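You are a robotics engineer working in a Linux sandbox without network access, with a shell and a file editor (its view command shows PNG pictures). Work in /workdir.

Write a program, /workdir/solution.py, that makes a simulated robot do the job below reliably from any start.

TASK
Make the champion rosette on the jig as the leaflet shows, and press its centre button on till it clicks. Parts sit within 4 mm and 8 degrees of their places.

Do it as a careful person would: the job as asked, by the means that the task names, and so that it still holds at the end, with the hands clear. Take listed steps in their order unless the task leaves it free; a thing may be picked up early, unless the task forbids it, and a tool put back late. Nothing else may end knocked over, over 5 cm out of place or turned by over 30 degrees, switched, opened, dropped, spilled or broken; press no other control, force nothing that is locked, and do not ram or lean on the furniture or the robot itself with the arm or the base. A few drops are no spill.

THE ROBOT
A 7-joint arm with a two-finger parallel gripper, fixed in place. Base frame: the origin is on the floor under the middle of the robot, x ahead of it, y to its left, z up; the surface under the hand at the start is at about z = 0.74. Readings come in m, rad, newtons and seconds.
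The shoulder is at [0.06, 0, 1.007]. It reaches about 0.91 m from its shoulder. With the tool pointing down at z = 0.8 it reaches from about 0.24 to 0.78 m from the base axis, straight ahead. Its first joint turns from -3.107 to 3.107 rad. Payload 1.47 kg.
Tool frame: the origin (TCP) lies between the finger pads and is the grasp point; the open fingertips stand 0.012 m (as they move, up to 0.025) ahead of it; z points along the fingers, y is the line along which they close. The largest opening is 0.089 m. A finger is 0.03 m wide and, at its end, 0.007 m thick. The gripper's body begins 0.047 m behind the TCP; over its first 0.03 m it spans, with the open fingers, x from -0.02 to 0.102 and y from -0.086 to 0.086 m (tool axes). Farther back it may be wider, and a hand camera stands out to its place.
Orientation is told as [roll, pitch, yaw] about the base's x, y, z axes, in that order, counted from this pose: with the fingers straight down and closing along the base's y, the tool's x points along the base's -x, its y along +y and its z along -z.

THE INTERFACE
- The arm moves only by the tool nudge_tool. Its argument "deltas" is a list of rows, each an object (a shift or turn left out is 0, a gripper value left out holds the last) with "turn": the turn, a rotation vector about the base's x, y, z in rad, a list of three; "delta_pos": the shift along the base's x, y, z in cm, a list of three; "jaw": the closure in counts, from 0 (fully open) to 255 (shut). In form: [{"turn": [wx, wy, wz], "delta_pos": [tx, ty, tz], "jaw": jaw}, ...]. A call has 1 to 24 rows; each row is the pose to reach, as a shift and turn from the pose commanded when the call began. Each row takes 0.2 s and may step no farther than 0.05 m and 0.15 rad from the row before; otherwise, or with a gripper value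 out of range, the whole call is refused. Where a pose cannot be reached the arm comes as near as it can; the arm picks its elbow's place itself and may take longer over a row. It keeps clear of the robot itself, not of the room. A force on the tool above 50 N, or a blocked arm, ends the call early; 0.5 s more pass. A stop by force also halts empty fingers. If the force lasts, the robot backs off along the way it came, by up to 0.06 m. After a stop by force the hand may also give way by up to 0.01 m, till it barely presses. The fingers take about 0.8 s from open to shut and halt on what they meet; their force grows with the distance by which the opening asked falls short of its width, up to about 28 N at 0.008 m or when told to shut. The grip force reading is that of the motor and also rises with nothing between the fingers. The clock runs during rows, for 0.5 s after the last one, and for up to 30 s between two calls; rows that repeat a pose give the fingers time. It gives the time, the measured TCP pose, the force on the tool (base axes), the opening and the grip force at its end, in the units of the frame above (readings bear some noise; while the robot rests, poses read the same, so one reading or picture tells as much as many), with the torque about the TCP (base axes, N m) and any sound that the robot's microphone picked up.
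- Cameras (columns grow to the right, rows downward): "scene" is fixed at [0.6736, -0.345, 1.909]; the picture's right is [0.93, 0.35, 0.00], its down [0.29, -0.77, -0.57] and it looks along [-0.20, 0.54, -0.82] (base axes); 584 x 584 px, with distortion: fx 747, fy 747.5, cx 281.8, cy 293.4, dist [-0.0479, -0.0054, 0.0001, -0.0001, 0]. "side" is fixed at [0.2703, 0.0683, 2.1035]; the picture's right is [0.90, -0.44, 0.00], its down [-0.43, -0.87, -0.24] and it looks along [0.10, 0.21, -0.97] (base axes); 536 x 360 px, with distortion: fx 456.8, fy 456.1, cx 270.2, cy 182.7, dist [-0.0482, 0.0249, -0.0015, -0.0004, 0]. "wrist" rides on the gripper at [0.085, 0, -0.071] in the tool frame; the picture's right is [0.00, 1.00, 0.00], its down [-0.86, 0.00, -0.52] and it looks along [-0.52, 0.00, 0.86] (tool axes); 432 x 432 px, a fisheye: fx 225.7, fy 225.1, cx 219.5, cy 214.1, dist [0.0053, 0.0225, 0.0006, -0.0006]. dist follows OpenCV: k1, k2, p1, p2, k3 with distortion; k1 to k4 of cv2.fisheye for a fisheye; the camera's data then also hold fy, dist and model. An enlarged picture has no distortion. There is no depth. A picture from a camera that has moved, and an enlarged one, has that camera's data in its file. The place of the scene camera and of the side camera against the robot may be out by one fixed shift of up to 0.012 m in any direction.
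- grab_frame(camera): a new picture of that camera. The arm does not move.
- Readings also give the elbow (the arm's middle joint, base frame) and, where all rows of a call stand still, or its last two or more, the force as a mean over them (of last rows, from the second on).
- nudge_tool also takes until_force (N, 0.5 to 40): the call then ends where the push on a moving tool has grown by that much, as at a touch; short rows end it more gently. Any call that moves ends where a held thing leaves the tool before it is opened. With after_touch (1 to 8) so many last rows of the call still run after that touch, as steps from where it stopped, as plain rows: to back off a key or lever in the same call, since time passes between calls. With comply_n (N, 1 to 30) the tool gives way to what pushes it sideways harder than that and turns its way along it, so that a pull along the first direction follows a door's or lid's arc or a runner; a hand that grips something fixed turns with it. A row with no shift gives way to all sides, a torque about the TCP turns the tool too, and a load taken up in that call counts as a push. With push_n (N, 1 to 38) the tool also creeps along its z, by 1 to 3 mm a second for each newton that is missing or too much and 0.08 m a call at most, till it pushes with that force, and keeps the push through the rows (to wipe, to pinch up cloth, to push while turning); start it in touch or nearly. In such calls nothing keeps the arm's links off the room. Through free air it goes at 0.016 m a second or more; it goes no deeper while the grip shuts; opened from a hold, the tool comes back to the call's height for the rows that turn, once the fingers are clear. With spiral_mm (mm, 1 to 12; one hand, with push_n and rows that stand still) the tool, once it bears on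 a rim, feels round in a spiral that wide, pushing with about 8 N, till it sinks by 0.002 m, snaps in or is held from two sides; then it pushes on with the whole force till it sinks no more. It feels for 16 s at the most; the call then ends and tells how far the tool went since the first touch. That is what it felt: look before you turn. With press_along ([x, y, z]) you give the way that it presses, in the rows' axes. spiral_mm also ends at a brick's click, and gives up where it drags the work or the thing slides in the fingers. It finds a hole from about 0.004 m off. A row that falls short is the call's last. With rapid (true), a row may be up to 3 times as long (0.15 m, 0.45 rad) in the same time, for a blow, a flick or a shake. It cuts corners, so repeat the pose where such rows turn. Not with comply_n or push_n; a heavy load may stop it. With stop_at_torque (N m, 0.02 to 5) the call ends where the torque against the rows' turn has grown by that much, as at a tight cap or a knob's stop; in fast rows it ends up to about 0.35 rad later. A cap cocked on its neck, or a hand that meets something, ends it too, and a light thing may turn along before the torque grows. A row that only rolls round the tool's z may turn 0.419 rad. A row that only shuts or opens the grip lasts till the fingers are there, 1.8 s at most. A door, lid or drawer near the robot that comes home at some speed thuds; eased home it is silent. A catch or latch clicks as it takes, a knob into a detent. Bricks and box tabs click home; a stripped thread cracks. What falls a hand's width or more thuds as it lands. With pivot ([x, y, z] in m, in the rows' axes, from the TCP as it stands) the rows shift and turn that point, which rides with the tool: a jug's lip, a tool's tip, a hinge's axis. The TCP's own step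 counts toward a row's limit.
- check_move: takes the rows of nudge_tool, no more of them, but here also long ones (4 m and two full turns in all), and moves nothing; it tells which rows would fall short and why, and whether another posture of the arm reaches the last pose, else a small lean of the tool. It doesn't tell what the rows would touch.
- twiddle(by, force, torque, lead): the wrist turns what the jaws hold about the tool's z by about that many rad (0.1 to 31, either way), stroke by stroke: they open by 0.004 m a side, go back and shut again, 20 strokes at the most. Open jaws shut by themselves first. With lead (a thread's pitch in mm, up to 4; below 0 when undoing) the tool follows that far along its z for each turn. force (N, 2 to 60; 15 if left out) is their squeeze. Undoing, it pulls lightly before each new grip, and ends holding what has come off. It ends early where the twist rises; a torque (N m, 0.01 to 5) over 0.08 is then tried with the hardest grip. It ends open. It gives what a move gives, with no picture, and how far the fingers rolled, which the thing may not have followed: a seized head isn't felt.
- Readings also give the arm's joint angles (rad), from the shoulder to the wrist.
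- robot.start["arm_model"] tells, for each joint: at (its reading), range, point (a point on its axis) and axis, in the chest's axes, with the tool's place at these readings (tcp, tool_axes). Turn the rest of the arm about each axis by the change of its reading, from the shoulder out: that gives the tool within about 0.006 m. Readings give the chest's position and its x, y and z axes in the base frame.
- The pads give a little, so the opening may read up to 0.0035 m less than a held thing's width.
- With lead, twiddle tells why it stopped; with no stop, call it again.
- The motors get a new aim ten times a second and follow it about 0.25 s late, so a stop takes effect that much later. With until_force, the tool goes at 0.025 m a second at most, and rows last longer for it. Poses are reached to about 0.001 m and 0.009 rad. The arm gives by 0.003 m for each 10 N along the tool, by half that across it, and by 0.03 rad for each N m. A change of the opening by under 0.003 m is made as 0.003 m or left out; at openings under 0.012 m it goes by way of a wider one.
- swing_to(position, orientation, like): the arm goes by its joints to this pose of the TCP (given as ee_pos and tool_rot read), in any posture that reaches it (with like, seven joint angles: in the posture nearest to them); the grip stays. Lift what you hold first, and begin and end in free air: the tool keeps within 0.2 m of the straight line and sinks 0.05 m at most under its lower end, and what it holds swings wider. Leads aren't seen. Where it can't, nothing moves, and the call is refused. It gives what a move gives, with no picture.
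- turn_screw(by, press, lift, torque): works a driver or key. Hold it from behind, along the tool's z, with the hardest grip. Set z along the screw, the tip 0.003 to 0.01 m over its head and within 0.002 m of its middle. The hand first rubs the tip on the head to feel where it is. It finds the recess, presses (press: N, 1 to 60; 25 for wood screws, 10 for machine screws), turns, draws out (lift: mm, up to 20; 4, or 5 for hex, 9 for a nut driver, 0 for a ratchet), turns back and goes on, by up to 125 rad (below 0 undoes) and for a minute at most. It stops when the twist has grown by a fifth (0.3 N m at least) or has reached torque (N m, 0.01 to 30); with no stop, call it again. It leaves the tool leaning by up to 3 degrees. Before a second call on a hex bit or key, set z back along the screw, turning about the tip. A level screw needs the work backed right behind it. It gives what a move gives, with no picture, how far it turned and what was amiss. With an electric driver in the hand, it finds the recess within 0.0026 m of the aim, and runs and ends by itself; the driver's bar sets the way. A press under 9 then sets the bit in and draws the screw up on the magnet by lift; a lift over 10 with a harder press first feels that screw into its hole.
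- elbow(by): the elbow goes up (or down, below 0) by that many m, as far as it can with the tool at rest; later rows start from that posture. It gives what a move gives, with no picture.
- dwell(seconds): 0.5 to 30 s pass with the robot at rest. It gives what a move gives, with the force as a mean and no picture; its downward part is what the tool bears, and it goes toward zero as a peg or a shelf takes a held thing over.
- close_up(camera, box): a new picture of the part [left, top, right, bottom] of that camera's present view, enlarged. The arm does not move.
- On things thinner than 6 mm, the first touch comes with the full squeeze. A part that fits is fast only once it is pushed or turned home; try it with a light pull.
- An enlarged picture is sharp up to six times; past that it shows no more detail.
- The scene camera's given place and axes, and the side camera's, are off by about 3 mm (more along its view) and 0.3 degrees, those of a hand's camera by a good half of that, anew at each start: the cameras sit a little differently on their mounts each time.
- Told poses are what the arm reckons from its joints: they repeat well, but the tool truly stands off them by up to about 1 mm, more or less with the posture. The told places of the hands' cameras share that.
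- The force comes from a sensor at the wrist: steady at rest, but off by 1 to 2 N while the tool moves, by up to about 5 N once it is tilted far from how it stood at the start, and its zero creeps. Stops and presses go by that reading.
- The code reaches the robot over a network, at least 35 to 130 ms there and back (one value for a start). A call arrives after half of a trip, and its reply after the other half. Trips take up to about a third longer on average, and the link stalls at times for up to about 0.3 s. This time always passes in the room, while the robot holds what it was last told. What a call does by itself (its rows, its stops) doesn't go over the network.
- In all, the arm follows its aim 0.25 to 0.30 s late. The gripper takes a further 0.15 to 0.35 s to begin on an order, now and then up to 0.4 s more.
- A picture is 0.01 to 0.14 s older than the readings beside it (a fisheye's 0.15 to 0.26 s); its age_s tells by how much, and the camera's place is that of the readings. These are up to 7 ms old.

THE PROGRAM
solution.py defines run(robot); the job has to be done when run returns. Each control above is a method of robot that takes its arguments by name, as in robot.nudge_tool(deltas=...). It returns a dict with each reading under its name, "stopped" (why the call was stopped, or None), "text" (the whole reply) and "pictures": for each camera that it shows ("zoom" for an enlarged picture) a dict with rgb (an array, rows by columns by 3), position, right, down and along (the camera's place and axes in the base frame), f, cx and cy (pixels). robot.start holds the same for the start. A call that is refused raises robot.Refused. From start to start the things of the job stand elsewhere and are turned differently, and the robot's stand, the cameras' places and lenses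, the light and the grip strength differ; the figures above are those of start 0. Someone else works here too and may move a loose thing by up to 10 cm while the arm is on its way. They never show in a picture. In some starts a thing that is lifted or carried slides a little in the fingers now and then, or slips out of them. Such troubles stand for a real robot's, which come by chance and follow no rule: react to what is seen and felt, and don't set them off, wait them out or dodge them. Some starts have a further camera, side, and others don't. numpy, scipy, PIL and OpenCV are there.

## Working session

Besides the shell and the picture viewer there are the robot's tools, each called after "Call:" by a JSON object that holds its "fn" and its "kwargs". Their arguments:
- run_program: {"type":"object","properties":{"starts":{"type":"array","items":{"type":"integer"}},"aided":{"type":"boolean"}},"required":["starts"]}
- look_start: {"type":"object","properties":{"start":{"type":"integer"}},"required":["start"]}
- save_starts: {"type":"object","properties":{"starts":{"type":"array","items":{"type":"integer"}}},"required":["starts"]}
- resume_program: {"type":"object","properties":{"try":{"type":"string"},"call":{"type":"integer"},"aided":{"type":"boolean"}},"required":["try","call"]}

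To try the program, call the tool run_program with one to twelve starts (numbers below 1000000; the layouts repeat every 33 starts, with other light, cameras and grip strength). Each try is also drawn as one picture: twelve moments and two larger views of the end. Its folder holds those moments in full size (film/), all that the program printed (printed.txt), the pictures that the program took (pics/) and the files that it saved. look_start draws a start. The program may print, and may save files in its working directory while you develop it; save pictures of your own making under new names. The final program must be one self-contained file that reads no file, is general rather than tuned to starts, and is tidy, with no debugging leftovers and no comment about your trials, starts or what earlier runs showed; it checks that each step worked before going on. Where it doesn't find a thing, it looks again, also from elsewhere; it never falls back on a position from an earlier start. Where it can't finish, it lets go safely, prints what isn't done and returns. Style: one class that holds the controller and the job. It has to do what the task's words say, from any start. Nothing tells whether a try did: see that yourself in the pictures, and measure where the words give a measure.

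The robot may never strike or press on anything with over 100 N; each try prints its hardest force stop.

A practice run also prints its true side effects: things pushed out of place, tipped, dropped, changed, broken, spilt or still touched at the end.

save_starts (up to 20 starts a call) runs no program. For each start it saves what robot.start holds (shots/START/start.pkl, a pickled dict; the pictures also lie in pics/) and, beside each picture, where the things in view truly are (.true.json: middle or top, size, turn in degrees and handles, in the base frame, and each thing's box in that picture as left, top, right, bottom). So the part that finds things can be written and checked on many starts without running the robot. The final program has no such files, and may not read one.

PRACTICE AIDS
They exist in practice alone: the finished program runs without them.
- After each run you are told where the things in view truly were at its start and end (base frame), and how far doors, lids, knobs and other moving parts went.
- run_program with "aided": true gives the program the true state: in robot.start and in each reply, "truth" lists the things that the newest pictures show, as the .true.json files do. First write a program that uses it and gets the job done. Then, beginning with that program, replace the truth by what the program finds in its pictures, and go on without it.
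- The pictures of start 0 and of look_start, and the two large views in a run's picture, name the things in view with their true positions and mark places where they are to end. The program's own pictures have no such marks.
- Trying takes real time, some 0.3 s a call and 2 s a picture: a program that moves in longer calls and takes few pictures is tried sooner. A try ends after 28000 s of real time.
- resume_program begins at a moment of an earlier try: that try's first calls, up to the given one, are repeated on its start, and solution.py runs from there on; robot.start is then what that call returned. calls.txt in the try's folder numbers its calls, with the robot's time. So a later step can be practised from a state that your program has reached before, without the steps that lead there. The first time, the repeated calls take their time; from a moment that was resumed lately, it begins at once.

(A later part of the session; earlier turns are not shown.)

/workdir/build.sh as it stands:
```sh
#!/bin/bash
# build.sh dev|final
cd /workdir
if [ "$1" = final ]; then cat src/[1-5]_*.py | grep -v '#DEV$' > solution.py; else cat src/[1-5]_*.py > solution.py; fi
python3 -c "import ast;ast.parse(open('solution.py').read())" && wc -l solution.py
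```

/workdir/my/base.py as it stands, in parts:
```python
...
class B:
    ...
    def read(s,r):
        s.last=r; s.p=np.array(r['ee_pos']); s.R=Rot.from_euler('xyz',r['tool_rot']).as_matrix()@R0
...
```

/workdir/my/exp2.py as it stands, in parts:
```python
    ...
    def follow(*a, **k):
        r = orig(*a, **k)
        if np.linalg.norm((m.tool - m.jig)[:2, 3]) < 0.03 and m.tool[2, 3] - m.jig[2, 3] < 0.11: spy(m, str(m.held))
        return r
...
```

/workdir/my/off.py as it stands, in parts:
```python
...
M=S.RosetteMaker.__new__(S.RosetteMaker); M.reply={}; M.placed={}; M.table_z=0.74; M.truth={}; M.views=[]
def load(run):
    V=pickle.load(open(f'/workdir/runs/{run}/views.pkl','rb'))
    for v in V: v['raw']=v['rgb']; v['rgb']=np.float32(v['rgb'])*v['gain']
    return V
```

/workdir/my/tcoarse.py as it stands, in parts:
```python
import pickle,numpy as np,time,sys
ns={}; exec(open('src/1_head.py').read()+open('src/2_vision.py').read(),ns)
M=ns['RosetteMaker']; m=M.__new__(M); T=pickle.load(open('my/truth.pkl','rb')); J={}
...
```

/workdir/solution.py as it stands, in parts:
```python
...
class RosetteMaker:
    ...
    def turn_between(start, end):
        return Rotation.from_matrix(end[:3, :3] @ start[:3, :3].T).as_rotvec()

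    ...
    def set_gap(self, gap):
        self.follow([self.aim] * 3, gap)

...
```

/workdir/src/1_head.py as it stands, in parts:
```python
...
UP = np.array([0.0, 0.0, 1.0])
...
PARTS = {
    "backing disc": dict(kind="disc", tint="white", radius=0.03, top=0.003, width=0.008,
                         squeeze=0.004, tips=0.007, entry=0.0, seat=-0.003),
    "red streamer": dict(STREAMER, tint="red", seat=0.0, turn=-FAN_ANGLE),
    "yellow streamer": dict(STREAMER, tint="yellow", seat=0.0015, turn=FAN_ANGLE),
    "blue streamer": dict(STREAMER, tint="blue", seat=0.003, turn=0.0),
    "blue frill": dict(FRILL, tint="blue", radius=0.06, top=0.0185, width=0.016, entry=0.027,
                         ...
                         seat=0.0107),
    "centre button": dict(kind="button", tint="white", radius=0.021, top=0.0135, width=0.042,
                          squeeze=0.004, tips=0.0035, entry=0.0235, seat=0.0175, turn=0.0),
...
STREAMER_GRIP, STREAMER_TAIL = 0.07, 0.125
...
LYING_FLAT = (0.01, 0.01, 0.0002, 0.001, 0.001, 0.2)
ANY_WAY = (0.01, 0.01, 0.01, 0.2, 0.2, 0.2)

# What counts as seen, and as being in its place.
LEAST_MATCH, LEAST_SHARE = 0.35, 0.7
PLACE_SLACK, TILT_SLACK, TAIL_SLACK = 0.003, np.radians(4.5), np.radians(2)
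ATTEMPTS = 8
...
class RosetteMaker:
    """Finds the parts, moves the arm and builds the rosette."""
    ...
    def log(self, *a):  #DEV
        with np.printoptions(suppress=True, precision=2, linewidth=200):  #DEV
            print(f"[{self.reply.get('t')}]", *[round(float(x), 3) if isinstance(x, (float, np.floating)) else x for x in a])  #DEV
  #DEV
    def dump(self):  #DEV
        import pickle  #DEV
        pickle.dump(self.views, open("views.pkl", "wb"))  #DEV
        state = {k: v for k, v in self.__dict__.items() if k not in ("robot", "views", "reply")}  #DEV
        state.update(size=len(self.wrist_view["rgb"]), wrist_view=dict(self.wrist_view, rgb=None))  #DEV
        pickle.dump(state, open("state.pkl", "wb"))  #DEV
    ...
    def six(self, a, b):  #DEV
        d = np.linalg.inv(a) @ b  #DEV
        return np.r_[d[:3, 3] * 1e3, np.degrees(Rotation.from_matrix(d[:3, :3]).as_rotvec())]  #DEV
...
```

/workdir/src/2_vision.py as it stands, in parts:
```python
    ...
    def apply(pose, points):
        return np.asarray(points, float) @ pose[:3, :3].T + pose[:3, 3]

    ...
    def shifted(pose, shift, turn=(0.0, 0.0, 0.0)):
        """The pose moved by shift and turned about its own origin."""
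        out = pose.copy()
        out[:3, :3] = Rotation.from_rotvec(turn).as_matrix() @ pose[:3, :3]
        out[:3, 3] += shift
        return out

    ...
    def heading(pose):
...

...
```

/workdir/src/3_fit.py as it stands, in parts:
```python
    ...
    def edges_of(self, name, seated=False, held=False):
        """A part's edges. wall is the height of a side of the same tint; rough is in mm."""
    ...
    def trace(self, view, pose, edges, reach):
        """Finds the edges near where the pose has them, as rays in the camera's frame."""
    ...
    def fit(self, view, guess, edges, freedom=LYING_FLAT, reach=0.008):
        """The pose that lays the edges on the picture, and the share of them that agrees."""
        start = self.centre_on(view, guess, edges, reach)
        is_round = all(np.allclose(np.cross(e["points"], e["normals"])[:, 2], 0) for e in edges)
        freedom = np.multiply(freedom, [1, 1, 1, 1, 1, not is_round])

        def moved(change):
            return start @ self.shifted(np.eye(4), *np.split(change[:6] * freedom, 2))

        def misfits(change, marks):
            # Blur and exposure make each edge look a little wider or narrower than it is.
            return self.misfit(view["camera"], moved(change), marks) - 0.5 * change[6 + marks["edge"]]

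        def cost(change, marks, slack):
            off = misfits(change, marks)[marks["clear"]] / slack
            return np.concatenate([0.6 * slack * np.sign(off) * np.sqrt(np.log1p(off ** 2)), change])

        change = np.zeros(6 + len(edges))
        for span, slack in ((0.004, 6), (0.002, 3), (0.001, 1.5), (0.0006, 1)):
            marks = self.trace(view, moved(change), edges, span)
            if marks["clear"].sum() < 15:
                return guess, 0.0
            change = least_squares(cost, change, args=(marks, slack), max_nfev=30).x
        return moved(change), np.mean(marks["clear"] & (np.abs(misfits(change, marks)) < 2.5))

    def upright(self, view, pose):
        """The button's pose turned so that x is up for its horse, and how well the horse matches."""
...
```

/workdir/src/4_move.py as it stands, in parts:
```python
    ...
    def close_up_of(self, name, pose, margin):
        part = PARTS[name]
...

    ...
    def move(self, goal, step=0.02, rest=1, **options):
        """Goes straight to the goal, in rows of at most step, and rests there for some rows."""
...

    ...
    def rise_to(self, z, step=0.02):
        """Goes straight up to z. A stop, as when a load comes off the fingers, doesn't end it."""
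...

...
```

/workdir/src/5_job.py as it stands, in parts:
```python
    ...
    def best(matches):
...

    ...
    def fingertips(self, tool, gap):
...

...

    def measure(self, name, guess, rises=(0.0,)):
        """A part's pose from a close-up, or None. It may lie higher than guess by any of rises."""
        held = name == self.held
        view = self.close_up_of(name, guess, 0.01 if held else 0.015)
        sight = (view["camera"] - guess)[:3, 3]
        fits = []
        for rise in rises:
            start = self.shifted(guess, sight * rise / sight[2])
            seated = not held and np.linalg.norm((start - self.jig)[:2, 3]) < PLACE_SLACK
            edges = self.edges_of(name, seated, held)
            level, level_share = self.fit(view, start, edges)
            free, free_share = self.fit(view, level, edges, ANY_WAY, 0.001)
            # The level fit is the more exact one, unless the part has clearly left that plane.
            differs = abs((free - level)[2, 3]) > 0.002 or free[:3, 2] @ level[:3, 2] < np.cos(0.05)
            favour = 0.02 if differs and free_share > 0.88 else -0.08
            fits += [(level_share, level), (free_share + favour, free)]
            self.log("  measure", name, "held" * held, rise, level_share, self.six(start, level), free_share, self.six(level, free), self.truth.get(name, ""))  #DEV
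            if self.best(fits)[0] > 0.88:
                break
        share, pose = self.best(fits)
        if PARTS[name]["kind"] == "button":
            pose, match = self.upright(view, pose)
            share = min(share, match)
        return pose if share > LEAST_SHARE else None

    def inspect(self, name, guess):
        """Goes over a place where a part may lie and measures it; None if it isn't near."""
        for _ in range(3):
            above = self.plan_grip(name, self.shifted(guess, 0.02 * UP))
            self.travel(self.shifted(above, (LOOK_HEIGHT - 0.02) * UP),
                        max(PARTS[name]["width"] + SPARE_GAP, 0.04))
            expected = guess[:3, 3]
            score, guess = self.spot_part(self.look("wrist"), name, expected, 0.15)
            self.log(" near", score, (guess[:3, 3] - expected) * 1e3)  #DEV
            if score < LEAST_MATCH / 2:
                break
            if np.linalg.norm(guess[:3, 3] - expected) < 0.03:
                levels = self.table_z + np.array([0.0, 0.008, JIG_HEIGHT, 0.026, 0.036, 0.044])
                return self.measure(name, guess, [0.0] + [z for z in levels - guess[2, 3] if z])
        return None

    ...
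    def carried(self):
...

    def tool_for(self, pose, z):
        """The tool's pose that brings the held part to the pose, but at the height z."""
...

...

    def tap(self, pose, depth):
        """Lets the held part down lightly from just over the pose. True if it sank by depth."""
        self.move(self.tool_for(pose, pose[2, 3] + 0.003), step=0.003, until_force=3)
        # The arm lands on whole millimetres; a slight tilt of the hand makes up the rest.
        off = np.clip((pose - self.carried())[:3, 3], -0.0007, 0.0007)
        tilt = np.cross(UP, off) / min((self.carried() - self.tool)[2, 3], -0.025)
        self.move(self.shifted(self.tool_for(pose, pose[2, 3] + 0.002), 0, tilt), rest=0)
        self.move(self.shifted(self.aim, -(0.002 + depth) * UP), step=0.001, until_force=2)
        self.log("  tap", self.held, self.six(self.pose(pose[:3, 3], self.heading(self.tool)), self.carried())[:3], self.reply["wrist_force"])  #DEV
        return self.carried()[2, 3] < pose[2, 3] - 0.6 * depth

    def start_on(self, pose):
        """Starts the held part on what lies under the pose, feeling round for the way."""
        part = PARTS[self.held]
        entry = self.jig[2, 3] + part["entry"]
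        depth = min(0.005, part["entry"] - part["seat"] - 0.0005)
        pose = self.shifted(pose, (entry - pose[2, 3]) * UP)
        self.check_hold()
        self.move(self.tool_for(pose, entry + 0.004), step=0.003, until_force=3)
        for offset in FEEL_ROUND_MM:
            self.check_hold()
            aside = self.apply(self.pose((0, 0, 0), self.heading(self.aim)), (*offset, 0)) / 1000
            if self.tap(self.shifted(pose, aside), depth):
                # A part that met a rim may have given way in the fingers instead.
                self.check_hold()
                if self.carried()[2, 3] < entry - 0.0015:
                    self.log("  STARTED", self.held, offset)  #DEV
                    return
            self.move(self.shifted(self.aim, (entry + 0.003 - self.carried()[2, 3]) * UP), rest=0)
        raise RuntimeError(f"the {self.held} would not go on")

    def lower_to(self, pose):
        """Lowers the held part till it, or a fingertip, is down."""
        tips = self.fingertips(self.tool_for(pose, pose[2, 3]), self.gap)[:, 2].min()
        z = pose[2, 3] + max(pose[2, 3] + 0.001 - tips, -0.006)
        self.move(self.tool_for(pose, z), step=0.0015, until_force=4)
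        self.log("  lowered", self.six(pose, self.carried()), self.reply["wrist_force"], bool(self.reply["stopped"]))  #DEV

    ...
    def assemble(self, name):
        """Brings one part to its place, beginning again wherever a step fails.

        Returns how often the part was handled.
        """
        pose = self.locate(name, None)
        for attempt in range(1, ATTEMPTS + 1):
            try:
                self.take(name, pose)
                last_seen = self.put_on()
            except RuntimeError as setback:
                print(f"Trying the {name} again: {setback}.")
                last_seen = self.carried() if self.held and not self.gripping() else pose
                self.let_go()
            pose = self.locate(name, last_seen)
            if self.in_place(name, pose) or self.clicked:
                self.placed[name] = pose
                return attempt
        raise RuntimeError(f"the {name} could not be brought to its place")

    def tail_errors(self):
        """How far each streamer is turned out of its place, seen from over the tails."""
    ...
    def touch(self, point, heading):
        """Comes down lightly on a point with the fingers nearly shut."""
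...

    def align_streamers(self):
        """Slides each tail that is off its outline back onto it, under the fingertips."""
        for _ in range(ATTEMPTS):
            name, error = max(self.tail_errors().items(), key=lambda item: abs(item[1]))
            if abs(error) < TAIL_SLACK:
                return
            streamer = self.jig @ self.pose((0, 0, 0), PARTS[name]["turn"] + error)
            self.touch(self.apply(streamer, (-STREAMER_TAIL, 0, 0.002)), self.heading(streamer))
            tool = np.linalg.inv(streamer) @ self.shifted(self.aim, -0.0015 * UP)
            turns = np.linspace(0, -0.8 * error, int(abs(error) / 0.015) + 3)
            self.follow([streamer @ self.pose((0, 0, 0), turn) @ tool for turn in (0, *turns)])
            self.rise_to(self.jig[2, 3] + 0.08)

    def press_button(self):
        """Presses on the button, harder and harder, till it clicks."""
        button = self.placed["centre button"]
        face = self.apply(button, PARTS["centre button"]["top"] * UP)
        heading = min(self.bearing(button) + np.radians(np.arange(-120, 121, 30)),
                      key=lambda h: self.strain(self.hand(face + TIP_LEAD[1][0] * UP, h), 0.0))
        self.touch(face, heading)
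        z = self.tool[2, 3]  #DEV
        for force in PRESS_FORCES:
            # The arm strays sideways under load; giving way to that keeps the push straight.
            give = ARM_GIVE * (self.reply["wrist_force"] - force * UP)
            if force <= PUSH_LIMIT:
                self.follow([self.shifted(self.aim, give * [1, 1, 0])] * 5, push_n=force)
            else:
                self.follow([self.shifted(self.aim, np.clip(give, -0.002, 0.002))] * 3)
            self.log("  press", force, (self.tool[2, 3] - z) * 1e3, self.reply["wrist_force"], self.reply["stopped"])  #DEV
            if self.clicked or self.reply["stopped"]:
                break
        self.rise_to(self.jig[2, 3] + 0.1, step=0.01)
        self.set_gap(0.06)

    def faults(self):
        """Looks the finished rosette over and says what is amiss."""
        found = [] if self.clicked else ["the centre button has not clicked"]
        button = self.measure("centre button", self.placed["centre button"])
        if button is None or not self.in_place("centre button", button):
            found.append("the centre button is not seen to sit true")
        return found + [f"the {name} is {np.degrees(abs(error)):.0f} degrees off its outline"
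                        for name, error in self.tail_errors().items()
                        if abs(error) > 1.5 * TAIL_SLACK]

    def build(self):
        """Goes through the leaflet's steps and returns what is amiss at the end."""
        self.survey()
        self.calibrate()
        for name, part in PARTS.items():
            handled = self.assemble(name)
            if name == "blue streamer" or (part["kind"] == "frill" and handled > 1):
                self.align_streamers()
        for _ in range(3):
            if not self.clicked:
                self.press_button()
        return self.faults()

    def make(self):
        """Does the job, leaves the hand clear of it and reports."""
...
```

```bash
cd /workdir && python3 - <<'E'
import re
def sub(path, old, new):
    s=open(path).read(); assert s.count(old)==1,(path,old[:50],s.count(old)); open(path,'w').write(s.replace(old,new))
sub('src/3_fit.py','''            marks = self.trace(view, moved(change), edges, span)
''','''            marks = self.trace(view, moved(change), edges, min(span, reach))
''')
s=open('src/5_job.py').read()
a=s.index('    def measure(self'); b=s.index('    def inspect(self')
s=s[:a]+'''    def simplest_fit(self, view, guess, edges, least_rise):
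        """The share and pose of a fit that leaves the guess's height and tilt only if it must."""
        pose, share = self.fit(view, guess, edges)
        risen, risen_share = self.fit(view, pose, edges, ANY_HEIGHT,
                                      0.001 if share > GOOD_SHARE else 0.004)
        self.log("  fit", share, self.six(guess, pose), risen_share, self.six(pose, risen)[:3])  #DEV
        if abs((risen - pose)[2, 3]) > least_rise and risen_share > min(share + 0.08, GOOD_SHARE):
            pose, share = risen, risen_share
        if share < GOOD_SHARE:
            tilted, tilted_share = self.fit(view, pose, edges, ANY_WAY, 0.004)
            self.log("  tilted", tilted_share, self.six(pose, tilted))  #DEV
            if tilted_share > share + 0.2:
                pose, share = tilted, tilted_share - 0.08
        return share, pose

    def measure(self, name, guess, rises=(0.0,)):
        """A part's pose from a close-up, or None. It may lie higher than guess by any of rises."""
        held = name == self.held
        view = self.close_up_of(name, guess, 0.01 if held else 0.015)
        self.views[-1].update(name=name, guess=guess, held=held, truth=self.truth.get(name))  #DEV
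        self.log("  measure", name, "held" * held, self.truth.get(name, ""))  #DEV
        sight = (view["camera"] - guess)[:3, 3]
        fits = []
        for rise in rises:
            start = self.shifted(guess, sight * rise / sight[2])
            seated = not held and np.linalg.norm((start - self.jig)[:2, 3]) < PLACE_SLACK
            fits.append(self.simplest_fit(view, start, self.edges_of(name, seated, held),
                                          0.0013 if held else 0.002))
            if fits[-1][0] > GOOD_SHARE:
                break
        share, pose = self.best(fits)
        if PARTS[name]["kind"] == "button":
            pose, match = self.upright(view, pose)
            share = min(share, match)
        return pose if share > LEAST_SHARE else None

'''+s[b:]
open('src/5_job.py','w').write(s)
sub('src/1_head.py','ANY_WAY = (','ANY_HEIGHT = (0.01, 0.01, 0.01, 0.001, 0.001, 0.2)\nANY_WAY = (')
sub('src/1_head.py','LEAST_MATCH, LEAST_SHARE = 0.35, 0.7','LEAST_MATCH, LEAST_SHARE, GOOD_SHARE = 0.35, 0.7, 0.88')
open('my/sub.py','w').write('''def sub(path, old, new):
    s=open(path).read(); assert s.count(old)==1,(path,old[:50],s.count(old)); open(path,'w').write(s.replace(old,new))
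def between(path, a, b, new):
    s=open(path).read(); i=s.index(a); j=s.index(b,i); open(path,'w').write(s[:i]+new+s[j:])
''')
E
./build.sh dev
cat > my/t1.py <<'E'
import sys; sys.path.insert(0,'/workdir/my')
from off import *
M.log=lambda *a: print(*[round(float(x),3) if isinstance(x,(float,np.floating)) else x for x in a])
for run,name,ts,cs in (("011_start18","centre button",(257.3,262.7,264.7,269.1,291.6),((.517,.173,.74),(.502,.502,.7962),(.499,.502,.7835),(.5,.502,.7835),(.502,.501,.7745))),
                    ("011_start5","backing disc",(47.2,51.9),((.363,.779,.74),(.468,.536,.796))),
                    ("011_start5","blue streamer",(165.8,),((.293,.562,.80),))):
    V=load(run)
    for t,c in zip(ts,cs):
        v=[v for v in V if v['t']==t][-1]; M.gap=v['gap']
        g=M.pose(c,np.radians(18) if 'str' in name else M.heading(v['tool']))
        sh,p=M.simplest_fit(v,g,M.edges_of(name,False,'str' not in name),0.0013); print(t,sh,p[:3,3]*1e3)
        if t==51.9:
            import cv2; cv2.imwrite('/workdir/my/a.png',np.uint8(v['raw'])[...,::-1])
E
python3 my/t1.py
```

```text
1208 solution.py
  fit 1.0 [ 0.63 -0.67 -0.05 -0.01 -0.   -0.  ] 1.0 [-0.22 -0.01 -0.23]
257.3 1.0 [517.76 173.52 739.95]
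  fit 0.972 [ 2.62  0.21 -0.58  0.   -0.03  0.  ] 1.0 [-2.91 -0.13 -3.23]
262.7 1.0 [501.72 502.11 792.38]
  fit 1.0 [ 2.35  0.45 -0.57 -0.   -0.03  0.  ] 1.0 [-2.59 -0.06 -2.72]
264.7 1.0 [498.79 502.41 780.21]
  fit 0.486 [ 3.58  0.51 -0.26  0.   -0.01 -0.  ] 1.0 [-4.36 -0.06 -4.05]
269.1 1.0 [499.26 502.5  779.19]
  fit 1.0 [ 0.2   0.88 -0.23  0.   -0.03  0.  ] 1.0 [-1.19 -0.02 -1.3 ]
291.6 1.0 [501.07 501.92 772.97]
  fit 1.0 [ 0.7   0.03  0.08 -0.    0.    0.  ] 1.0 [ 0.   -0.    0.73]
47.2 1.0 [363.22 779.67 740.08]
  fit 0.767 [ 0.71  0.22  0.03 -0.    0.    0.  ] 0.867 [-0.04  0.08  1.01]
  tilted 0.966 [  0.05   0.06   1.03 -10.9    0.46  -0.  ]
51.9 0.7666666666666667 [468.35 536.66 796.03]
  fit 0.225 [ 2.41  5.12 -0.01  0.   -0.   -0.08] 1.0 [ -2.83  -4.33 -47.88]
165.8 1.0 [292.35 562.63 752.12]
```

View /workdir/my/a.png

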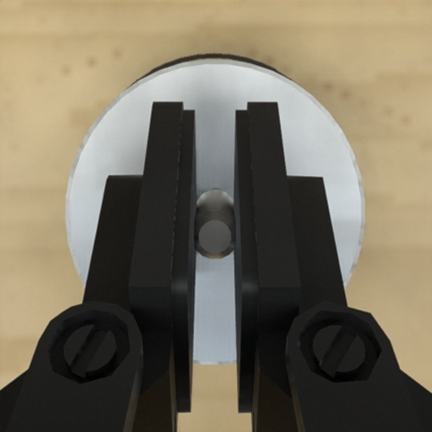

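```bash
cd /workdir && python3 - <<'E'
import sys; sys.path.insert(0,'my')
from sub import *
J='src/5_job.py'
sub(J,'''        if share < GOOD_SHARE:
            tilted''','''        if share < LEAST_SHARE:
            tilted''')
sub(J,'tilted_share > share + 0.2:','tilted_share > share + 0.25:')
between(J,'    def tap(self','    def start_on(self','''    def tap(self, pose, depth):
        """Lets the held part down lightly from just over the pose. True if it sank by depth."""
        self.move(self.tool_for(pose, pose[2, 3] + 0.003), step=0.003, until_force=3)
        # The arm lands on whole millimetres; a slight tilt of the hand makes up the rest.
        off = np.clip((pose - self.carried())[:3, 3], -0.0006, 0.0006)
        tilt = np.cross(UP, off) / min((self.carried() - self.tool)[2, 3], -0.025)
        trimmed = self.shifted(self.tool_for(pose, pose[2, 3]), 0, tilt) @ self.hold
        self.move(self.tool_for(trimmed, pose[2, 3] + 0.002), rest=0)
        self.move(self.tool_for(trimmed, pose[2, 3] - depth), step=0.001, until_force=2)
        self.log("  tap", self.held, self.six(self.pose(pose[:3, 3], self.heading(self.tool)), self.carried())[:3], self.reply["wrist_force"], bool(self.reply["stopped"]), np.degrees(tilt))  #DEV
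        return self.carried()[2, 3] < pose[2, 3] - 0.6 * depth

''')
sub(J,'z = pose[2, 3] + max(pose[2, 3] + 0.001 - tips, -0.006)','z = pose[2, 3] + max(pose[2, 3] + 0.001 - tips, -0.0005)')
sub(J,'self.move(self.tool_for(pose, z), step=0.0015, until_force=4)','self.move(self.tool_for(pose, z), step=0.0015, until_force=3)')
between(J,'    def align_streamers(self','    def press_button(self','''    def align_streamers(self):
        """Slides tails that are off their outlines back onto them, under the fingertips."""
        for _ in range(ATTEMPTS):
            errors = self.tail_errors()
            if "blue frill" in self.placed:
                # Under the frills, the streamers turn together.
                name, excess = "blue streamer", (max(errors.values()) + min(errors.values())) / 2
            else:
                name, excess = max(errors.items(), key=lambda item: abs(item[1]))
            if abs(excess) < TAIL_AIM:
                return
            streamer = self.jig @ self.pose((0, 0, 0), PARTS[name]["turn"] + errors[name])
            self.touch(self.apply(streamer, (-STREAMER_TAIL, 0, 0.002)), self.heading(streamer))
            tool = np.linalg.inv(streamer) @ self.shifted(self.aim, -0.0015 * UP)
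            turns = np.linspace(0, -0.8 * excess, int(abs(excess) / 0.015) + 3)
            self.follow([streamer @ self.pose((0, 0, 0), turn) @ tool for turn in (0, *turns)])
            self.log(" DRAG", name, np.degrees(excess), self.reply["wrist_force"])  #DEV
            self.rise_to(self.jig[2, 3] + 0.08)

''')
sub(J,'if abs(error) > 1.5 * TAIL_SLACK]','if abs(error) > TAIL_SLACK]')
sub(J,'''            if name == "blue streamer" or (part["kind"] == "frill" and handled > 1):
''','''            if name in ("blue streamer", "yellow frill") or (part["kind"] == "frill" and handled > 1):
''')
sub(J,'''                self.press_button()
        return self.faults()''','''                self.press_button()
        self.align_streamers()
        return self.faults()''')
sub('src/1_head.py','PLACE_SLACK, TILT_SLACK, TAIL_SLACK = 0.003, np.radians(4.5), np.radians(2)','PLACE_SLACK, TILT_SLACK = 0.003, np.radians(4.5)\nTAIL_AIM, TAIL_SLACK = np.radians(1.3), np.radians(3)')
E
./build.sh dev
```

```text
1217 solution.py
```

```bash
cd /workdir && python3 - <<'E'
import sys; sys.path.insert(0,'my')
from sub import *
J='src/5_job.py'
sub(J,'def align_streamers(self):\n        """Slides tails that are off their outlines back onto them, under the fingertips."""','def align_streamers(self, slack):\n        """Slides tails that are off their outlines back onto them, under the fingertips."""')
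sub(J,'if abs(excess) < TAIL_AIM:','if abs(excess) < slack:')
sub(J,'''                self.align_streamers()
        for _''','''                self.align_streamers(0.4 * TAIL_SLACK)
        for _''')
sub(J,'''        self.align_streamers()
        return self.faults()''','''        self.align_streamers(0.6 * TAIL_SLACK)
        return self.faults()''')
sub('src/1_head.py','PLACE_SLACK, TILT_SLACK = 0.003, np.radians(4.5)\nTAIL_AIM, TAIL_SLACK = np.radians(1.3), np.radians(3)','PLACE_SLACK, TILT_SLACK, TAIL_SLACK = 0.003, np.radians(4.5), np.radians(3)')
sub('src/1_head.py','else x for x in a])  #DEV','else x for x in a], file=open("log.txt", "a"))  #DEV')
sub(J,'''                print(f"Trying the {name} again: {setback}.")
''','''                print(f"Trying the {name} again: {setback}.")
                self.log("SETBACK", name, setback)  #DEV
''')
E
cat > my/p.sh <<'E'
#!/bin/bash
f=/workdir/runs/$1/log.txt; [ -f $f ] || f=/workdir/runs/$1/printed.txt
cat $f | sed "s/{'centre': //g; s/'yaw': //g; s/'tilt': //g; s/'foot_top_z': //g; s/  */ /g" | cut -c1-${2:-200}
E
cat > my/drop.py <<'E'


def run(robot):
    m = RosetteMaker(robot)
    rng = np.random.default_rng(int(abs(m.tool[0, 3]) * 1e4) + int(m.wrist_view["rgb"].sum()) % 1000)
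    todo = set(rng.choice(list(PARTS), 4, replace=False))
    carry = m.carry_over
    def carry_over(pose):
        name = m.held
        if name not in todo:
            return carry(pose)
        todo.remove(name)
        share = rng.uniform(0.1, 1.0)
        src = m.carried()
        spot = m.shifted(src, share * (pose - src)[:3, 3], share * m.turn_between(src, pose))
        carry(spot)
        m.log("DROP", name, share, m.six(m.jig, m.carried()))
        print("DROP", name, round(share, 2), m.reply["t"])
        m.set_gap(m.gap + 0.012)
        raise RuntimeError("test drop")
    m.carry_over = carry_over
    try: m.make()
    finally:
        del m.carry_over
        m.dump()
E
./build.sh dev && cat my/drop.py >> solution.py
```

```text
1217 solution.py
```

Call:
{"fn": "run_program", "kwargs": {"starts": [0,4,6,16,20,27], "aided": true}}

```text
start 0: the program ran to its end; ended at 371 s after 290 calls; force stops 0; side effects: none; picture: runs/013_start0/film.png
truly, at the start (base frame, m): backing disc middle [0.327, 0.665, 0.755], turned -122.0 degrees; red streamer middle [0.219, 0.547, 0.753], turned -38.0 degrees; yellow streamer middle [0.175, 0.581, 0.753], turned -38.0 degrees; blue streamer middle [0.262, 0.513, 0.753], turned -38.0 degrees; blue frill middle [0.607, 0.321, 0.749], turned -22.0 degrees; red frill middle [0.507, 0.201, 0.748], turned 36.0 degrees; yellow frill middle [0.687, 0.115, 0.746], turned -69.0 degrees; centre button middle [0.782, 0.268, 0.747], turned -132.0 degrees; streamer rest middle [0.215, 0.542, 0.746], turned -38.0 degrees
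truly, at the end (base frame, m): red streamer middle [0.404, 0.437, 0.757], turned -64.0 degrees; yellow streamer middle [0.438, 0.404, 0.758], turned -24.0 degrees; blue streamer middle [0.418, 0.418, 0.759], turned -45.0 degrees; blue frill middle [0.466, 0.467, 0.769], turned -7.0 degrees; red frill middle [0.466, 0.467, 0.771], turned 57.0 degrees; yellow frill middle [0.466, 0.467, 0.773], turned -34.0 degrees; centre button middle [0.466, 0.467, 0.779], turned -46.0 degrees; streamer rest middle [0.215, 0.542, 0.746], turned -38.0 degrees; rosette leaflet middle [0.676, 0.625, 0.873], turned -39.0 degrees
DROP backing disc 0.12 51.5
Trying the backing disc again: test drop.
DROP red streamer 0.74 97.9
Trying the red streamer again: test drop.
Trying the yellow streamer again: the yellow streamer is not in the fingers.
DROP blue streamer 0.14 184.4
Trying the blue streamer again: test drop.
DROP red frill 0.15 255.5
Trying the red frill again: test drop.
Not done: the centre button is not seen to sit true.

start 4: the program ran to its end; ended at 150 s after 104 calls; force stops 0; side effects: none; picture: runs/013_start4/film.png
truly, at the start (base frame, m): backing disc middle [0.081, 0.382, 0.755], turned 49.0 degrees; red streamer middle [0.136, 0.552, 0.753], turned -22.0 degrees; yellow streamer middle [0.085, 0.572, 0.753], turned -22.0 degrees; blue streamer middle [0.187, 0.532, 0.753], turned -22.0 degrees; blue frill middle [0.499, 0.302, 0.749], turned -51.0 degrees; red frill middle [0.348, 0.17, 0.748], turned -174.0 degrees; yellow frill middle [0.532, 0.097, 0.746], turned -83.0 degrees; centre button middle [0.626, 0.261, 0.747], turned -51.0 degrees; streamer rest middle [0.134, 0.547, 0.746], turned -22.0 degrees
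truly, at the end (base frame, m): backing disc middle [0.361, 0.431, 0.768], turned 7.0 degrees; red streamer middle [0.232, 0.459, 0.749], turned -45.0 degrees; yellow streamer middle [0.085, 0.572, 0.753], turned -22.0 degrees; blue streamer middle [0.187, 0.532, 0.753], turned -22.0 degrees; blue frill middle [0.499, 0.302, 0.749], turned -51.0 degrees; red frill middle [0.348, 0.17, 0.748], turned -174.0 degrees; yellow frill middle [0.532, 0.097, 0.746], turned -83.0 degrees; centre button middle [0.626, 0.261, 0.747], turned -51.0 degrees; rosette leaflet middle [0.582, 0.581, 0.873], turned -32.0 degrees; streamer rest middle [0.134, 0.547, 0.746], turned -22.0 degrees
DROP red streamer 0.63 84.5
Trying the red streamer again: test drop.
Trying the red streamer again: the fingers met something above the red streamer.
Trying the red streamer again: the fingers met something above the red streamer.
Trying the red streamer again: the fingers met something above the red streamer.
Trying the red streamer again: the fingers met something above the red streamer.
Trying the red streamer again: the fingers met something above the red streamer.
Trying the red streamer again: the fingers met something above the red streamer.
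Trying the red streamer again: the fingers met something above the red streamer.
Traceback (most recent call last):
  File "solution.py", line 1198, in make
    faults = self.build()
  File "solution.py", line 1186, in build
    handled = self.assemble(name)
  File "solution.py", line 1103, in assemble
    raise RuntimeError(f"the {name} could not be brought to its place")
RuntimeError: the red streamer could not be brought to its place
Not done: the red streamer could not be brought to its place; the red streamer is not on; the yellow streamer is not on; the blue streamer is not on; the blue frill is not on; the red frill is not on; the yellow frill is not on; the centre button is not on; the centre button is not pressed home.

start 6: the program ran to its end; ended at 403 s after 316 calls; force stops 0; side effects: none; picture: runs/013_start6/film.png
truly, at the start (base frame, m): backing disc middle [0.222, 0.651, 0.755], turned 113.0 degrees; red streamer middle [0.024, 0.574, 0.753], turned -64.0 degrees; yellow streamer middle [0.0, 0.623, 0.753], turned -64.0 degrees; blue streamer middle [0.048, 0.524, 0.753], turned -64.0 degrees; blue frill middle [0.627, 0.388, 0.749], turned -139.0 degrees; red frill middle [0.329, 0.206, 0.748], turned 39.0 degrees; yellow frill middle [0.412, 0.298, 0.746], turned 171.0 degrees; centre button middle [0.554, 0.188, 0.747], turned -118.0 degrees; streamer rest middle [0.019, 0.571, 0.746], turned -64.0 degrees
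truly, at the end (base frame, m): red streamer middle [0.262, 0.438, 0.757], turned -66.0 degrees; yellow streamer middle [0.295, 0.404, 0.758], turned -26.0 degrees; blue streamer middle [0.275, 0.419, 0.759], turned -46.0 degrees; blue frill middle [0.325, 0.467, 0.77], turned -89.0 degrees; red frill middle [0.325, 0.467, 0.771], turned 76.0 degrees; yellow frill middle [0.325, 0.467, 0.773], turned -152.0 degrees; centre button middle [0.325, 0.466, 0.779], turned -44.0 degrees; rosette leaflet middle [0.454, 0.726, 0.873], turned -41.0 degrees; streamer rest middle [0.019, 0.571, 0.746], turned -64.0 degrees
DROP backing disc 0.31 50.7
Trying the backing disc again: test drop.
DROP red streamer 0.5 96.3
Trying the red streamer again: test drop.
DROP blue frill 0.74 248.3
Trying the blue frill again: test drop.
DROP yellow frill 0.29 319.7
Trying the yellow frill again: test drop.
Not done: the centre button is not seen to sit true.

start 16: the program ran to its end; ended at 163 s after 121 calls; force stops 0; side effects: none; picture: runs/013_start16/film.png
truly, at the start (base frame, m): backing disc middle [0.839, 0.24, 0.755], turned 35.0 degrees; red streamer middle [0.6, 0.311, 0.753], turned -103.0 degrees; yellow streamer middle [0.613, 0.364, 0.753], turned -103.0 degrees; blue streamer middle [0.587, 0.257, 0.753], turned -103.0 degrees; blue frill middle [0.669, -0.21, 0.749], turned -82.0 degrees; red frill middle [0.509, -0.155, 0.748], turned -43.0 degrees; yellow frill middle [0.528, -0.295, 0.746], turned -51.0 degrees; centre button middle [0.643, -0.391, 0.747], turned -126.0 degrees; streamer rest middle [0.594, 0.312, 0.746], turned -103.0 degrees
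truly, at the end (base frame, m): backing disc middle [0.709, 0.05, 0.768], turned 37.0 degrees; red streamer middle [0.61, 0.211, 0.753], turned -106.0 degrees; yellow streamer middle [0.611, 0.352, 0.753], turned -104.0 degrees; blue streamer middle [0.582, 0.241, 0.753], turned -104.0 degrees; blue frill middle [0.669, -0.21, 0.749], turned -82.0 degrees; red frill middle [0.509, -0.155, 0.748], turned -43.0 degrees; yellow frill middle [0.528, -0.295, 0.746], turned -51.0 degrees; centre button middle [0.643, -0.391, 0.747], turned -126.0 degrees; streamer rest middle [0.591, 0.3, 0.746], turned -104.0 degrees
DROP red streamer 0.36 83.0
Trying the red streamer again: test drop.
Trying the red streamer again: the red streamer is not in the fingers.
Trying the red streamer again: the red streamer is not in the fingers.
Trying the red streamer again: the red streamer is not in the fingers.
Trying the red streamer again: the red streamer is not in the fingers.
Trying the red streamer again: the red streamer is not in the fingers.
Trying the red streamer again: the red streamer is not in the fingers.
Trying the red streamer again: the red streamer is not in the fingers.
Traceback (most recent call last):
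  File "solution.py", line 1198, in make
    faults = self.build()
  File "solution.py", line 1186, in build
    handled = self.assemble(name)
  File "solution.py", line 1103, in assemble
    raise RuntimeError(f"the {name} could not be brought to its place")
RuntimeError: the red streamer could not be brought to its place
Not done: the red streamer could not be brought to its place; the red streamer is not on; the yellow streamer is not on; the blue streamer is not on; the blue frill is not on; the red frill is not on; the yellow frill is not on; the centre button is not on; the centre button is not pressed home.

start 20: the program ran to its end; ended at 163 s after 119 calls; force stops 0; side effects: none; picture: runs/013_start20/film.png
truly, at the start (base frame, m): backing disc middle [0.247, 0.292, 0.755], turned -178.0 degrees; red streamer middle [0.151, 0.528, 0.753], turned -57.0 degrees; yellow streamer middle [0.121, 0.574, 0.753], turned -57.0 degrees; blue streamer middle [0.181, 0.481, 0.753], turned -57.0 degrees; blue frill middle [0.609, 0.308, 0.749], turned -111.0 degrees; red frill middle [0.393, 0.157, 0.748], turned -121.0 degrees; yellow frill middle [0.559, 0.123, 0.746], turned 78.0 degrees; centre button middle [0.706, 0.068, 0.747], turned -58.0 degrees
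truly, at the end (base frame, m): backing disc middle [0.432, 0.432, 0.768], turned 167.0 degrees; red streamer middle [0.24, 0.477, 0.749], turned -61.0 degrees; yellow streamer middle [0.121, 0.574, 0.753], turned -57.0 degrees; blue streamer middle [0.181, 0.481, 0.753], turned -57.0 degrees; blue frill middle [0.609, 0.308, 0.749], turned -111.0 degrees; red frill middle [0.393, 0.157, 0.748], turned -121.0 degrees; yellow frill middle [0.559, 0.123, 0.746], turned 78.0 degrees; centre button middle [0.706, 0.068, 0.747], turned -58.0 degrees; rosette leaflet middle [0.552, 0.658, 0.873], turned -48.0 degrees; streamer rest middle [0.146, 0.525, 0.746], turned -57.0 degrees
DROP backing disc 0.11 51.0
Trying the backing disc again: test drop.
DROP red streamer 0.41 98.0
Trying the red streamer again: test drop.
Trying the red streamer again: the fingers met something above the red streamer.
Trying the red streamer again: the fingers met something above the red streamer.
Trying the red streamer again: the fingers met something above the red streamer.
Trying the red streamer again: the fingers met something above the red streamer.
Trying the red streamer again: the fingers met something above the red streamer.
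Trying the red streamer again: the fingers met something above the red streamer.
Trying the red streamer again: the fingers met something above the red streamer.
Traceback (most recent call last):
  File "solution.py", line 1198, in make
    faults = self.build()
  File "solution.py", line 1186, in build
    handled = self.assemble(name)
  File "solution.py", line 1103, in assemble
    raise RuntimeError(f"the {name} could not be brought to its place")
RuntimeError: the red streamer could not be brought to its place
Not done: the red streamer could not be brought to its place; the red streamer is not on; the yellow streamer is not on; the blue streamer is not on; the blue frill is not on; the red frill is not on; the yellow frill is not on; the centre button is not on; the centre button is not pressed home.

start 27: the program ran to its end; ended at 194 s after 140 calls; force stops 0; side effects: none; picture: runs/013_start27/film.png
truly, at the start (base frame, m): backing disc middle [0.359, 0.619, 0.755], turned 19.0 degrees; red streamer middle [0.249, 0.468, 0.753], turned -61.0 degrees; yellow streamer middle [0.222, 0.517, 0.753], turned -61.0 degrees; blue streamer middle [0.275, 0.42, 0.753], turned -61.0 degrees; blue frill middle [0.67, 0.278, 0.749], turned 146.0 degrees; red frill middle [0.549, 0.106, 0.748], turned 82.0 degrees; yellow frill middle [0.77, 0.161, 0.746], turned 172.0 degrees; centre button middle [0.667, 0.031, 0.747], turned 38.0 degrees; streamer rest middle [0.244, 0.465, 0.746], turned -61.0 degrees
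truly, at the end (base frame, m): backing disc middle [0.537, 0.397, 0.768], turned 0.0 degrees; red streamer middle [0.474, 0.367, 0.758], turned -65.0 degrees; yellow streamer middle [0.378, 0.416, 0.741], turned -41.0 degrees; blue streamer middle [0.448, 0.353, 0.757], turned -59.0 degrees; blue frill middle [0.67, 0.278, 0.749], turned 146.0 degrees; red frill middle [0.549, 0.106, 0.748], turned 82.0 degrees; yellow frill middle [0.77, 0.161, 0.746], turned 172.0 degrees; centre button middle [0.667, 0.031, 0.747], turned 38.0 degrees; streamer rest middle [0.239, 0.477, 0.746], turned -61.0 degrees; rosette leaflet middle [0.761, 0.519, 0.873], turned -33.0 degrees
DROP red streamer 0.21 84.6
Trying the red streamer again: test drop.
Trying the red streamer again: the red streamer is not in the fingers.
Trying the red streamer again: the red streamer did not come up with the hand.
Trying the red streamer again: the red streamer did not come up with the hand.
DROP yellow streamer 0.56 173.1
Trying the yellow streamer again: test drop.
Trying the yellow streamer again: the yellow streamer lies where the hand can't take it.
Trying the yellow streamer again: the yellow streamer lies where the hand can't take it.
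Trying the yellow streamer again: the yellow streamer lies where the hand can't take it.
Trying the yellow streamer again: the yellow streamer lies where the hand can't take it.
Trying the yellow streamer again: the yellow streamer lies where the hand can't take it.
Trying the yellow streamer again: the yellow streamer lies where the hand can't take it.
Trying the yellow streamer again: the yellow streamer lies where the hand can't take it.
Traceback (most recent call last):
  File "solution.py", line 1198, in make
    faults = self.build()
  File "solution.py", line 1186, in build
    handled = self.assemble(name)
  File "solution.py", line 1103, in assemble
    raise RuntimeError(f"the {name} could not be brought to its place")
RuntimeError: the yellow streamer could not be brought to its place
Not done: the yellow streamer could not be brought to its place; the yellow streamer is not on; the blue streamer is not on; the blue frill is not on; the red frill is not on; the yellow frill is not on; the centre button is not on; the centre button is not pressed home.
```

```bash
cd /workdir && my/p.sh 013_start0 170 | grep -B12 -A8 "SETBACK yellow"; my/p.sh 013_start0 170 | tail -22;  my/p.sh 011_start8 210 | grep -B6 -A3 "Trying"; ls runs/013_start4/film runs/013_start4/pics | tail -32
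```

```text
[119.7] STARTED red streamer (0, 0)
[123.6] lowered [ 0.27 -0.52 2.85 -0.11 0.1 0.21] [-0.2, -0.1, 0.7] False
[126.6] measure red streamer [0.404, 0.437, 0.757], -65.0, 0, [0.756, 0.757]}
[126.6] fit 1.0 [ 0.19 -0.58 -0.05 0. 0. 0.32] 1.0 [ 0.12 -0. -1.29]
[126.6] PLACE red streamer [ 0.19 -0.58 -0.05 0. 0. 0.32]
[126.6] yellow streamer spotted 0.843 [220.64 640.91 752.2 ]
[132.3] near 0.956 [-2.43 -4.57 -0. ]
[132.3] measure yellow streamer [0.175, 0.581, 0.753], -38.0, 0, [0.752, 0.753]}
[132.3] fit 1.0 [-0.54 -0.32 -0.04 0. 0.01 0.06] 1.0 [-0.09 -0. -0.59]
[141.2] take gap 27.0 0.0 [-0.1, 0.2, 0.3] lean 0.008 turn -27.006 short [-0.04 -0.3 -0.47] 
[141.2] measure yellow streamer held [0.176, 0.581, 0.753], -38.0, 0, [0.752, 0.753]}
[141.2] fit 0.844 [ 0.12 0.53 -0.33 -0. -0.01 0.91] 0.957 [-0.66 0.05 -4. ]
[141.2] SETBACK yellow streamer the yellow streamer is not in the fingers
[144.3] measure yellow streamer [0.176, 0.58, 0.753], -38.0, 0, [0.752, 0.753]}
[144.3] fit 1.0 [-0.28 -0.56 0.24 0. 0.02 -0.44] 1.0 [ 0.38 -0.02 3.44]
[144.3] PLACE yellow streamer [ 48. 296.45 -6.18 0. 0.02 -13.04]
[151.5] take gap 25.5 3.2 [0.0, 0.3, 2.0] lean 0.023 turn -26.646 short [ 0.68 -0.3 0.05] 
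[151.5] measure yellow streamer held [0.177, 0.58, 0.753], -38.0, 0, [0.752, 0.753]}
[151.5] fit 1.0 [ 0.59 -0.43 -0.01 -0. 0.01 0.47] 1.0 [-0.02 0. -0.1 ]
[156.6] measure yellow streamer held [0.438, 0.403, 0.804], -25.0, 0, [0.804, 0.805]}
[156.6] fit 1.0 [-0.06 0. -0.1 -0. -0. -0.04] 1.0 [-0.14 -0. -0.87]
[342.2] measure centre button held [0.467, 0.467, 0.781], -46.0, 1, [0.774, 0.789]}
[342.2] fit 1.0 [ 0.13 -0.12 -0.02 -0. 0. 0. ] 1.0 [-0.06 -0.05 -0.13]
[342.2] STARTED centre button (0, 0)
[343.5] lowered [ 0.16 0.02 0.22 -0.07 0.16 0.05] [-0.5, 0.2, 1.8] False
[346.5] measure centre button [0.467, 0.466, 0.781], -46.0, 0, [0.774, 0.787]}
[346.5] fit 1.0 [-0.34 -0.28 -0.01 -0. -0. -0. ] 1.0 [-0.05 -0.04 -0.15]
[346.5] PLACE centre button [-0.34 -0.28 -0.01 -0. -0. -0. ]
[354.3] press 8 -0.5 [-1.1, -0.6, 7.2] None
[355.9] press 16 -1.0 [-2.7, -3.4, 15.9] None
[357.5] press 22 -1.3 [-4.0, -5.0, 23.0] None
[359.1] EXTRA {'heard': 'snap'}
[359.1] press 28 -2.2 [-4.3, -4.7, 27.8] None
[360.5] EXTRA {'stopped': 'stopped in row 5: the held thing left the tool; the commanded pose is now the measured one'}
[366.2] TAIL red streamer 0.688 0.7
[366.2] TAIL yellow streamer 0.831 -0.0
[366.2] TAIL blue streamer 0.623 -0.3
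[366.2] measure centre button [0.466, 0.467, 0.779], -46.0, 0, [0.773, 0.786]}
[366.2] fit 0.0 [ 0. 0. -0. 0. 0. 0.] 0.0 [ 0. 0. -0.]
[366.2] tilted 0.0 [ 0. 0. -0. 0. 0. 0.]
[367.6] TAIL red streamer 0.694 0.8
[367.6] TAIL yellow streamer 0.832 -0.0
[367.6] TAIL blue streamer 0.622 -0.2
[189.1] PLACE blue frill [ 0.22 1.02 0.02 -0. -0. -32.58]
[189.1] red frill spotted 0.97 [393.54 198.08 739. ]
[192.6] near 0.93 [-3. 3. 0.]
[192.6] measure red frill 0.0 1.0 [ 0.02 0.38 -0.02 0. -0. 0. ] 1.0 [-0.11 -0.06 -0.22 0.05 -0.07 -0. ] [0.391, 0.203, 0.748], -26.0, 0, [0.74, 0.755]}
[200.1] take gap 18.5 0.1 [0.4, -0.4, 0.0] lean 0.002 turn 0.0 short [-0.25 0.43 0.06] 
[200.1] measure red frill held 0.0 0.0 [-0. 0. 0. 0. -0. 0.] 0.0 [-0. 0. 0. 0. -0. 0.] [0.473, 0.163, 0.748], -26.0, 0, [0.74, 0.755]}
Trying the red frill again: the red frill is not in the fingers.
[203.2] measure red frill 0.0 0.0 [-0. 0. 0. 0. -0. 0.] 0.0 [-0. 0. 0. 0. -0. 0.] [0.473, 0.163, 0.748], -26.0, 0, [0.74, 0.755]}
[203.2] red frill below 0.985
[205.2] near 0.932 [-3. 0. 0.]
056_scene.json
056_scene.png
057_side.json
057_side.png
060_wrist.json
060_wrist.png
061_zoom.json
061_zoom.png
067_zoom.json
067_zoom.png
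074_zoom.json
074_zoom.png
075_wrist.json
075_wrist.png
078_wrist.json
078_wrist.png
079_zoom.json
079_zoom.png
085_zoom.json
085_zoom.png
091_zoom.json
091_zoom.png
097_zoom.json
097_zoom.png
103_zoom.json
103_zoom.png
109_zoom.json
109_zoom.png
115_zoom.json
115_zoom.png
121_zoom.json
121_zoom.png
```

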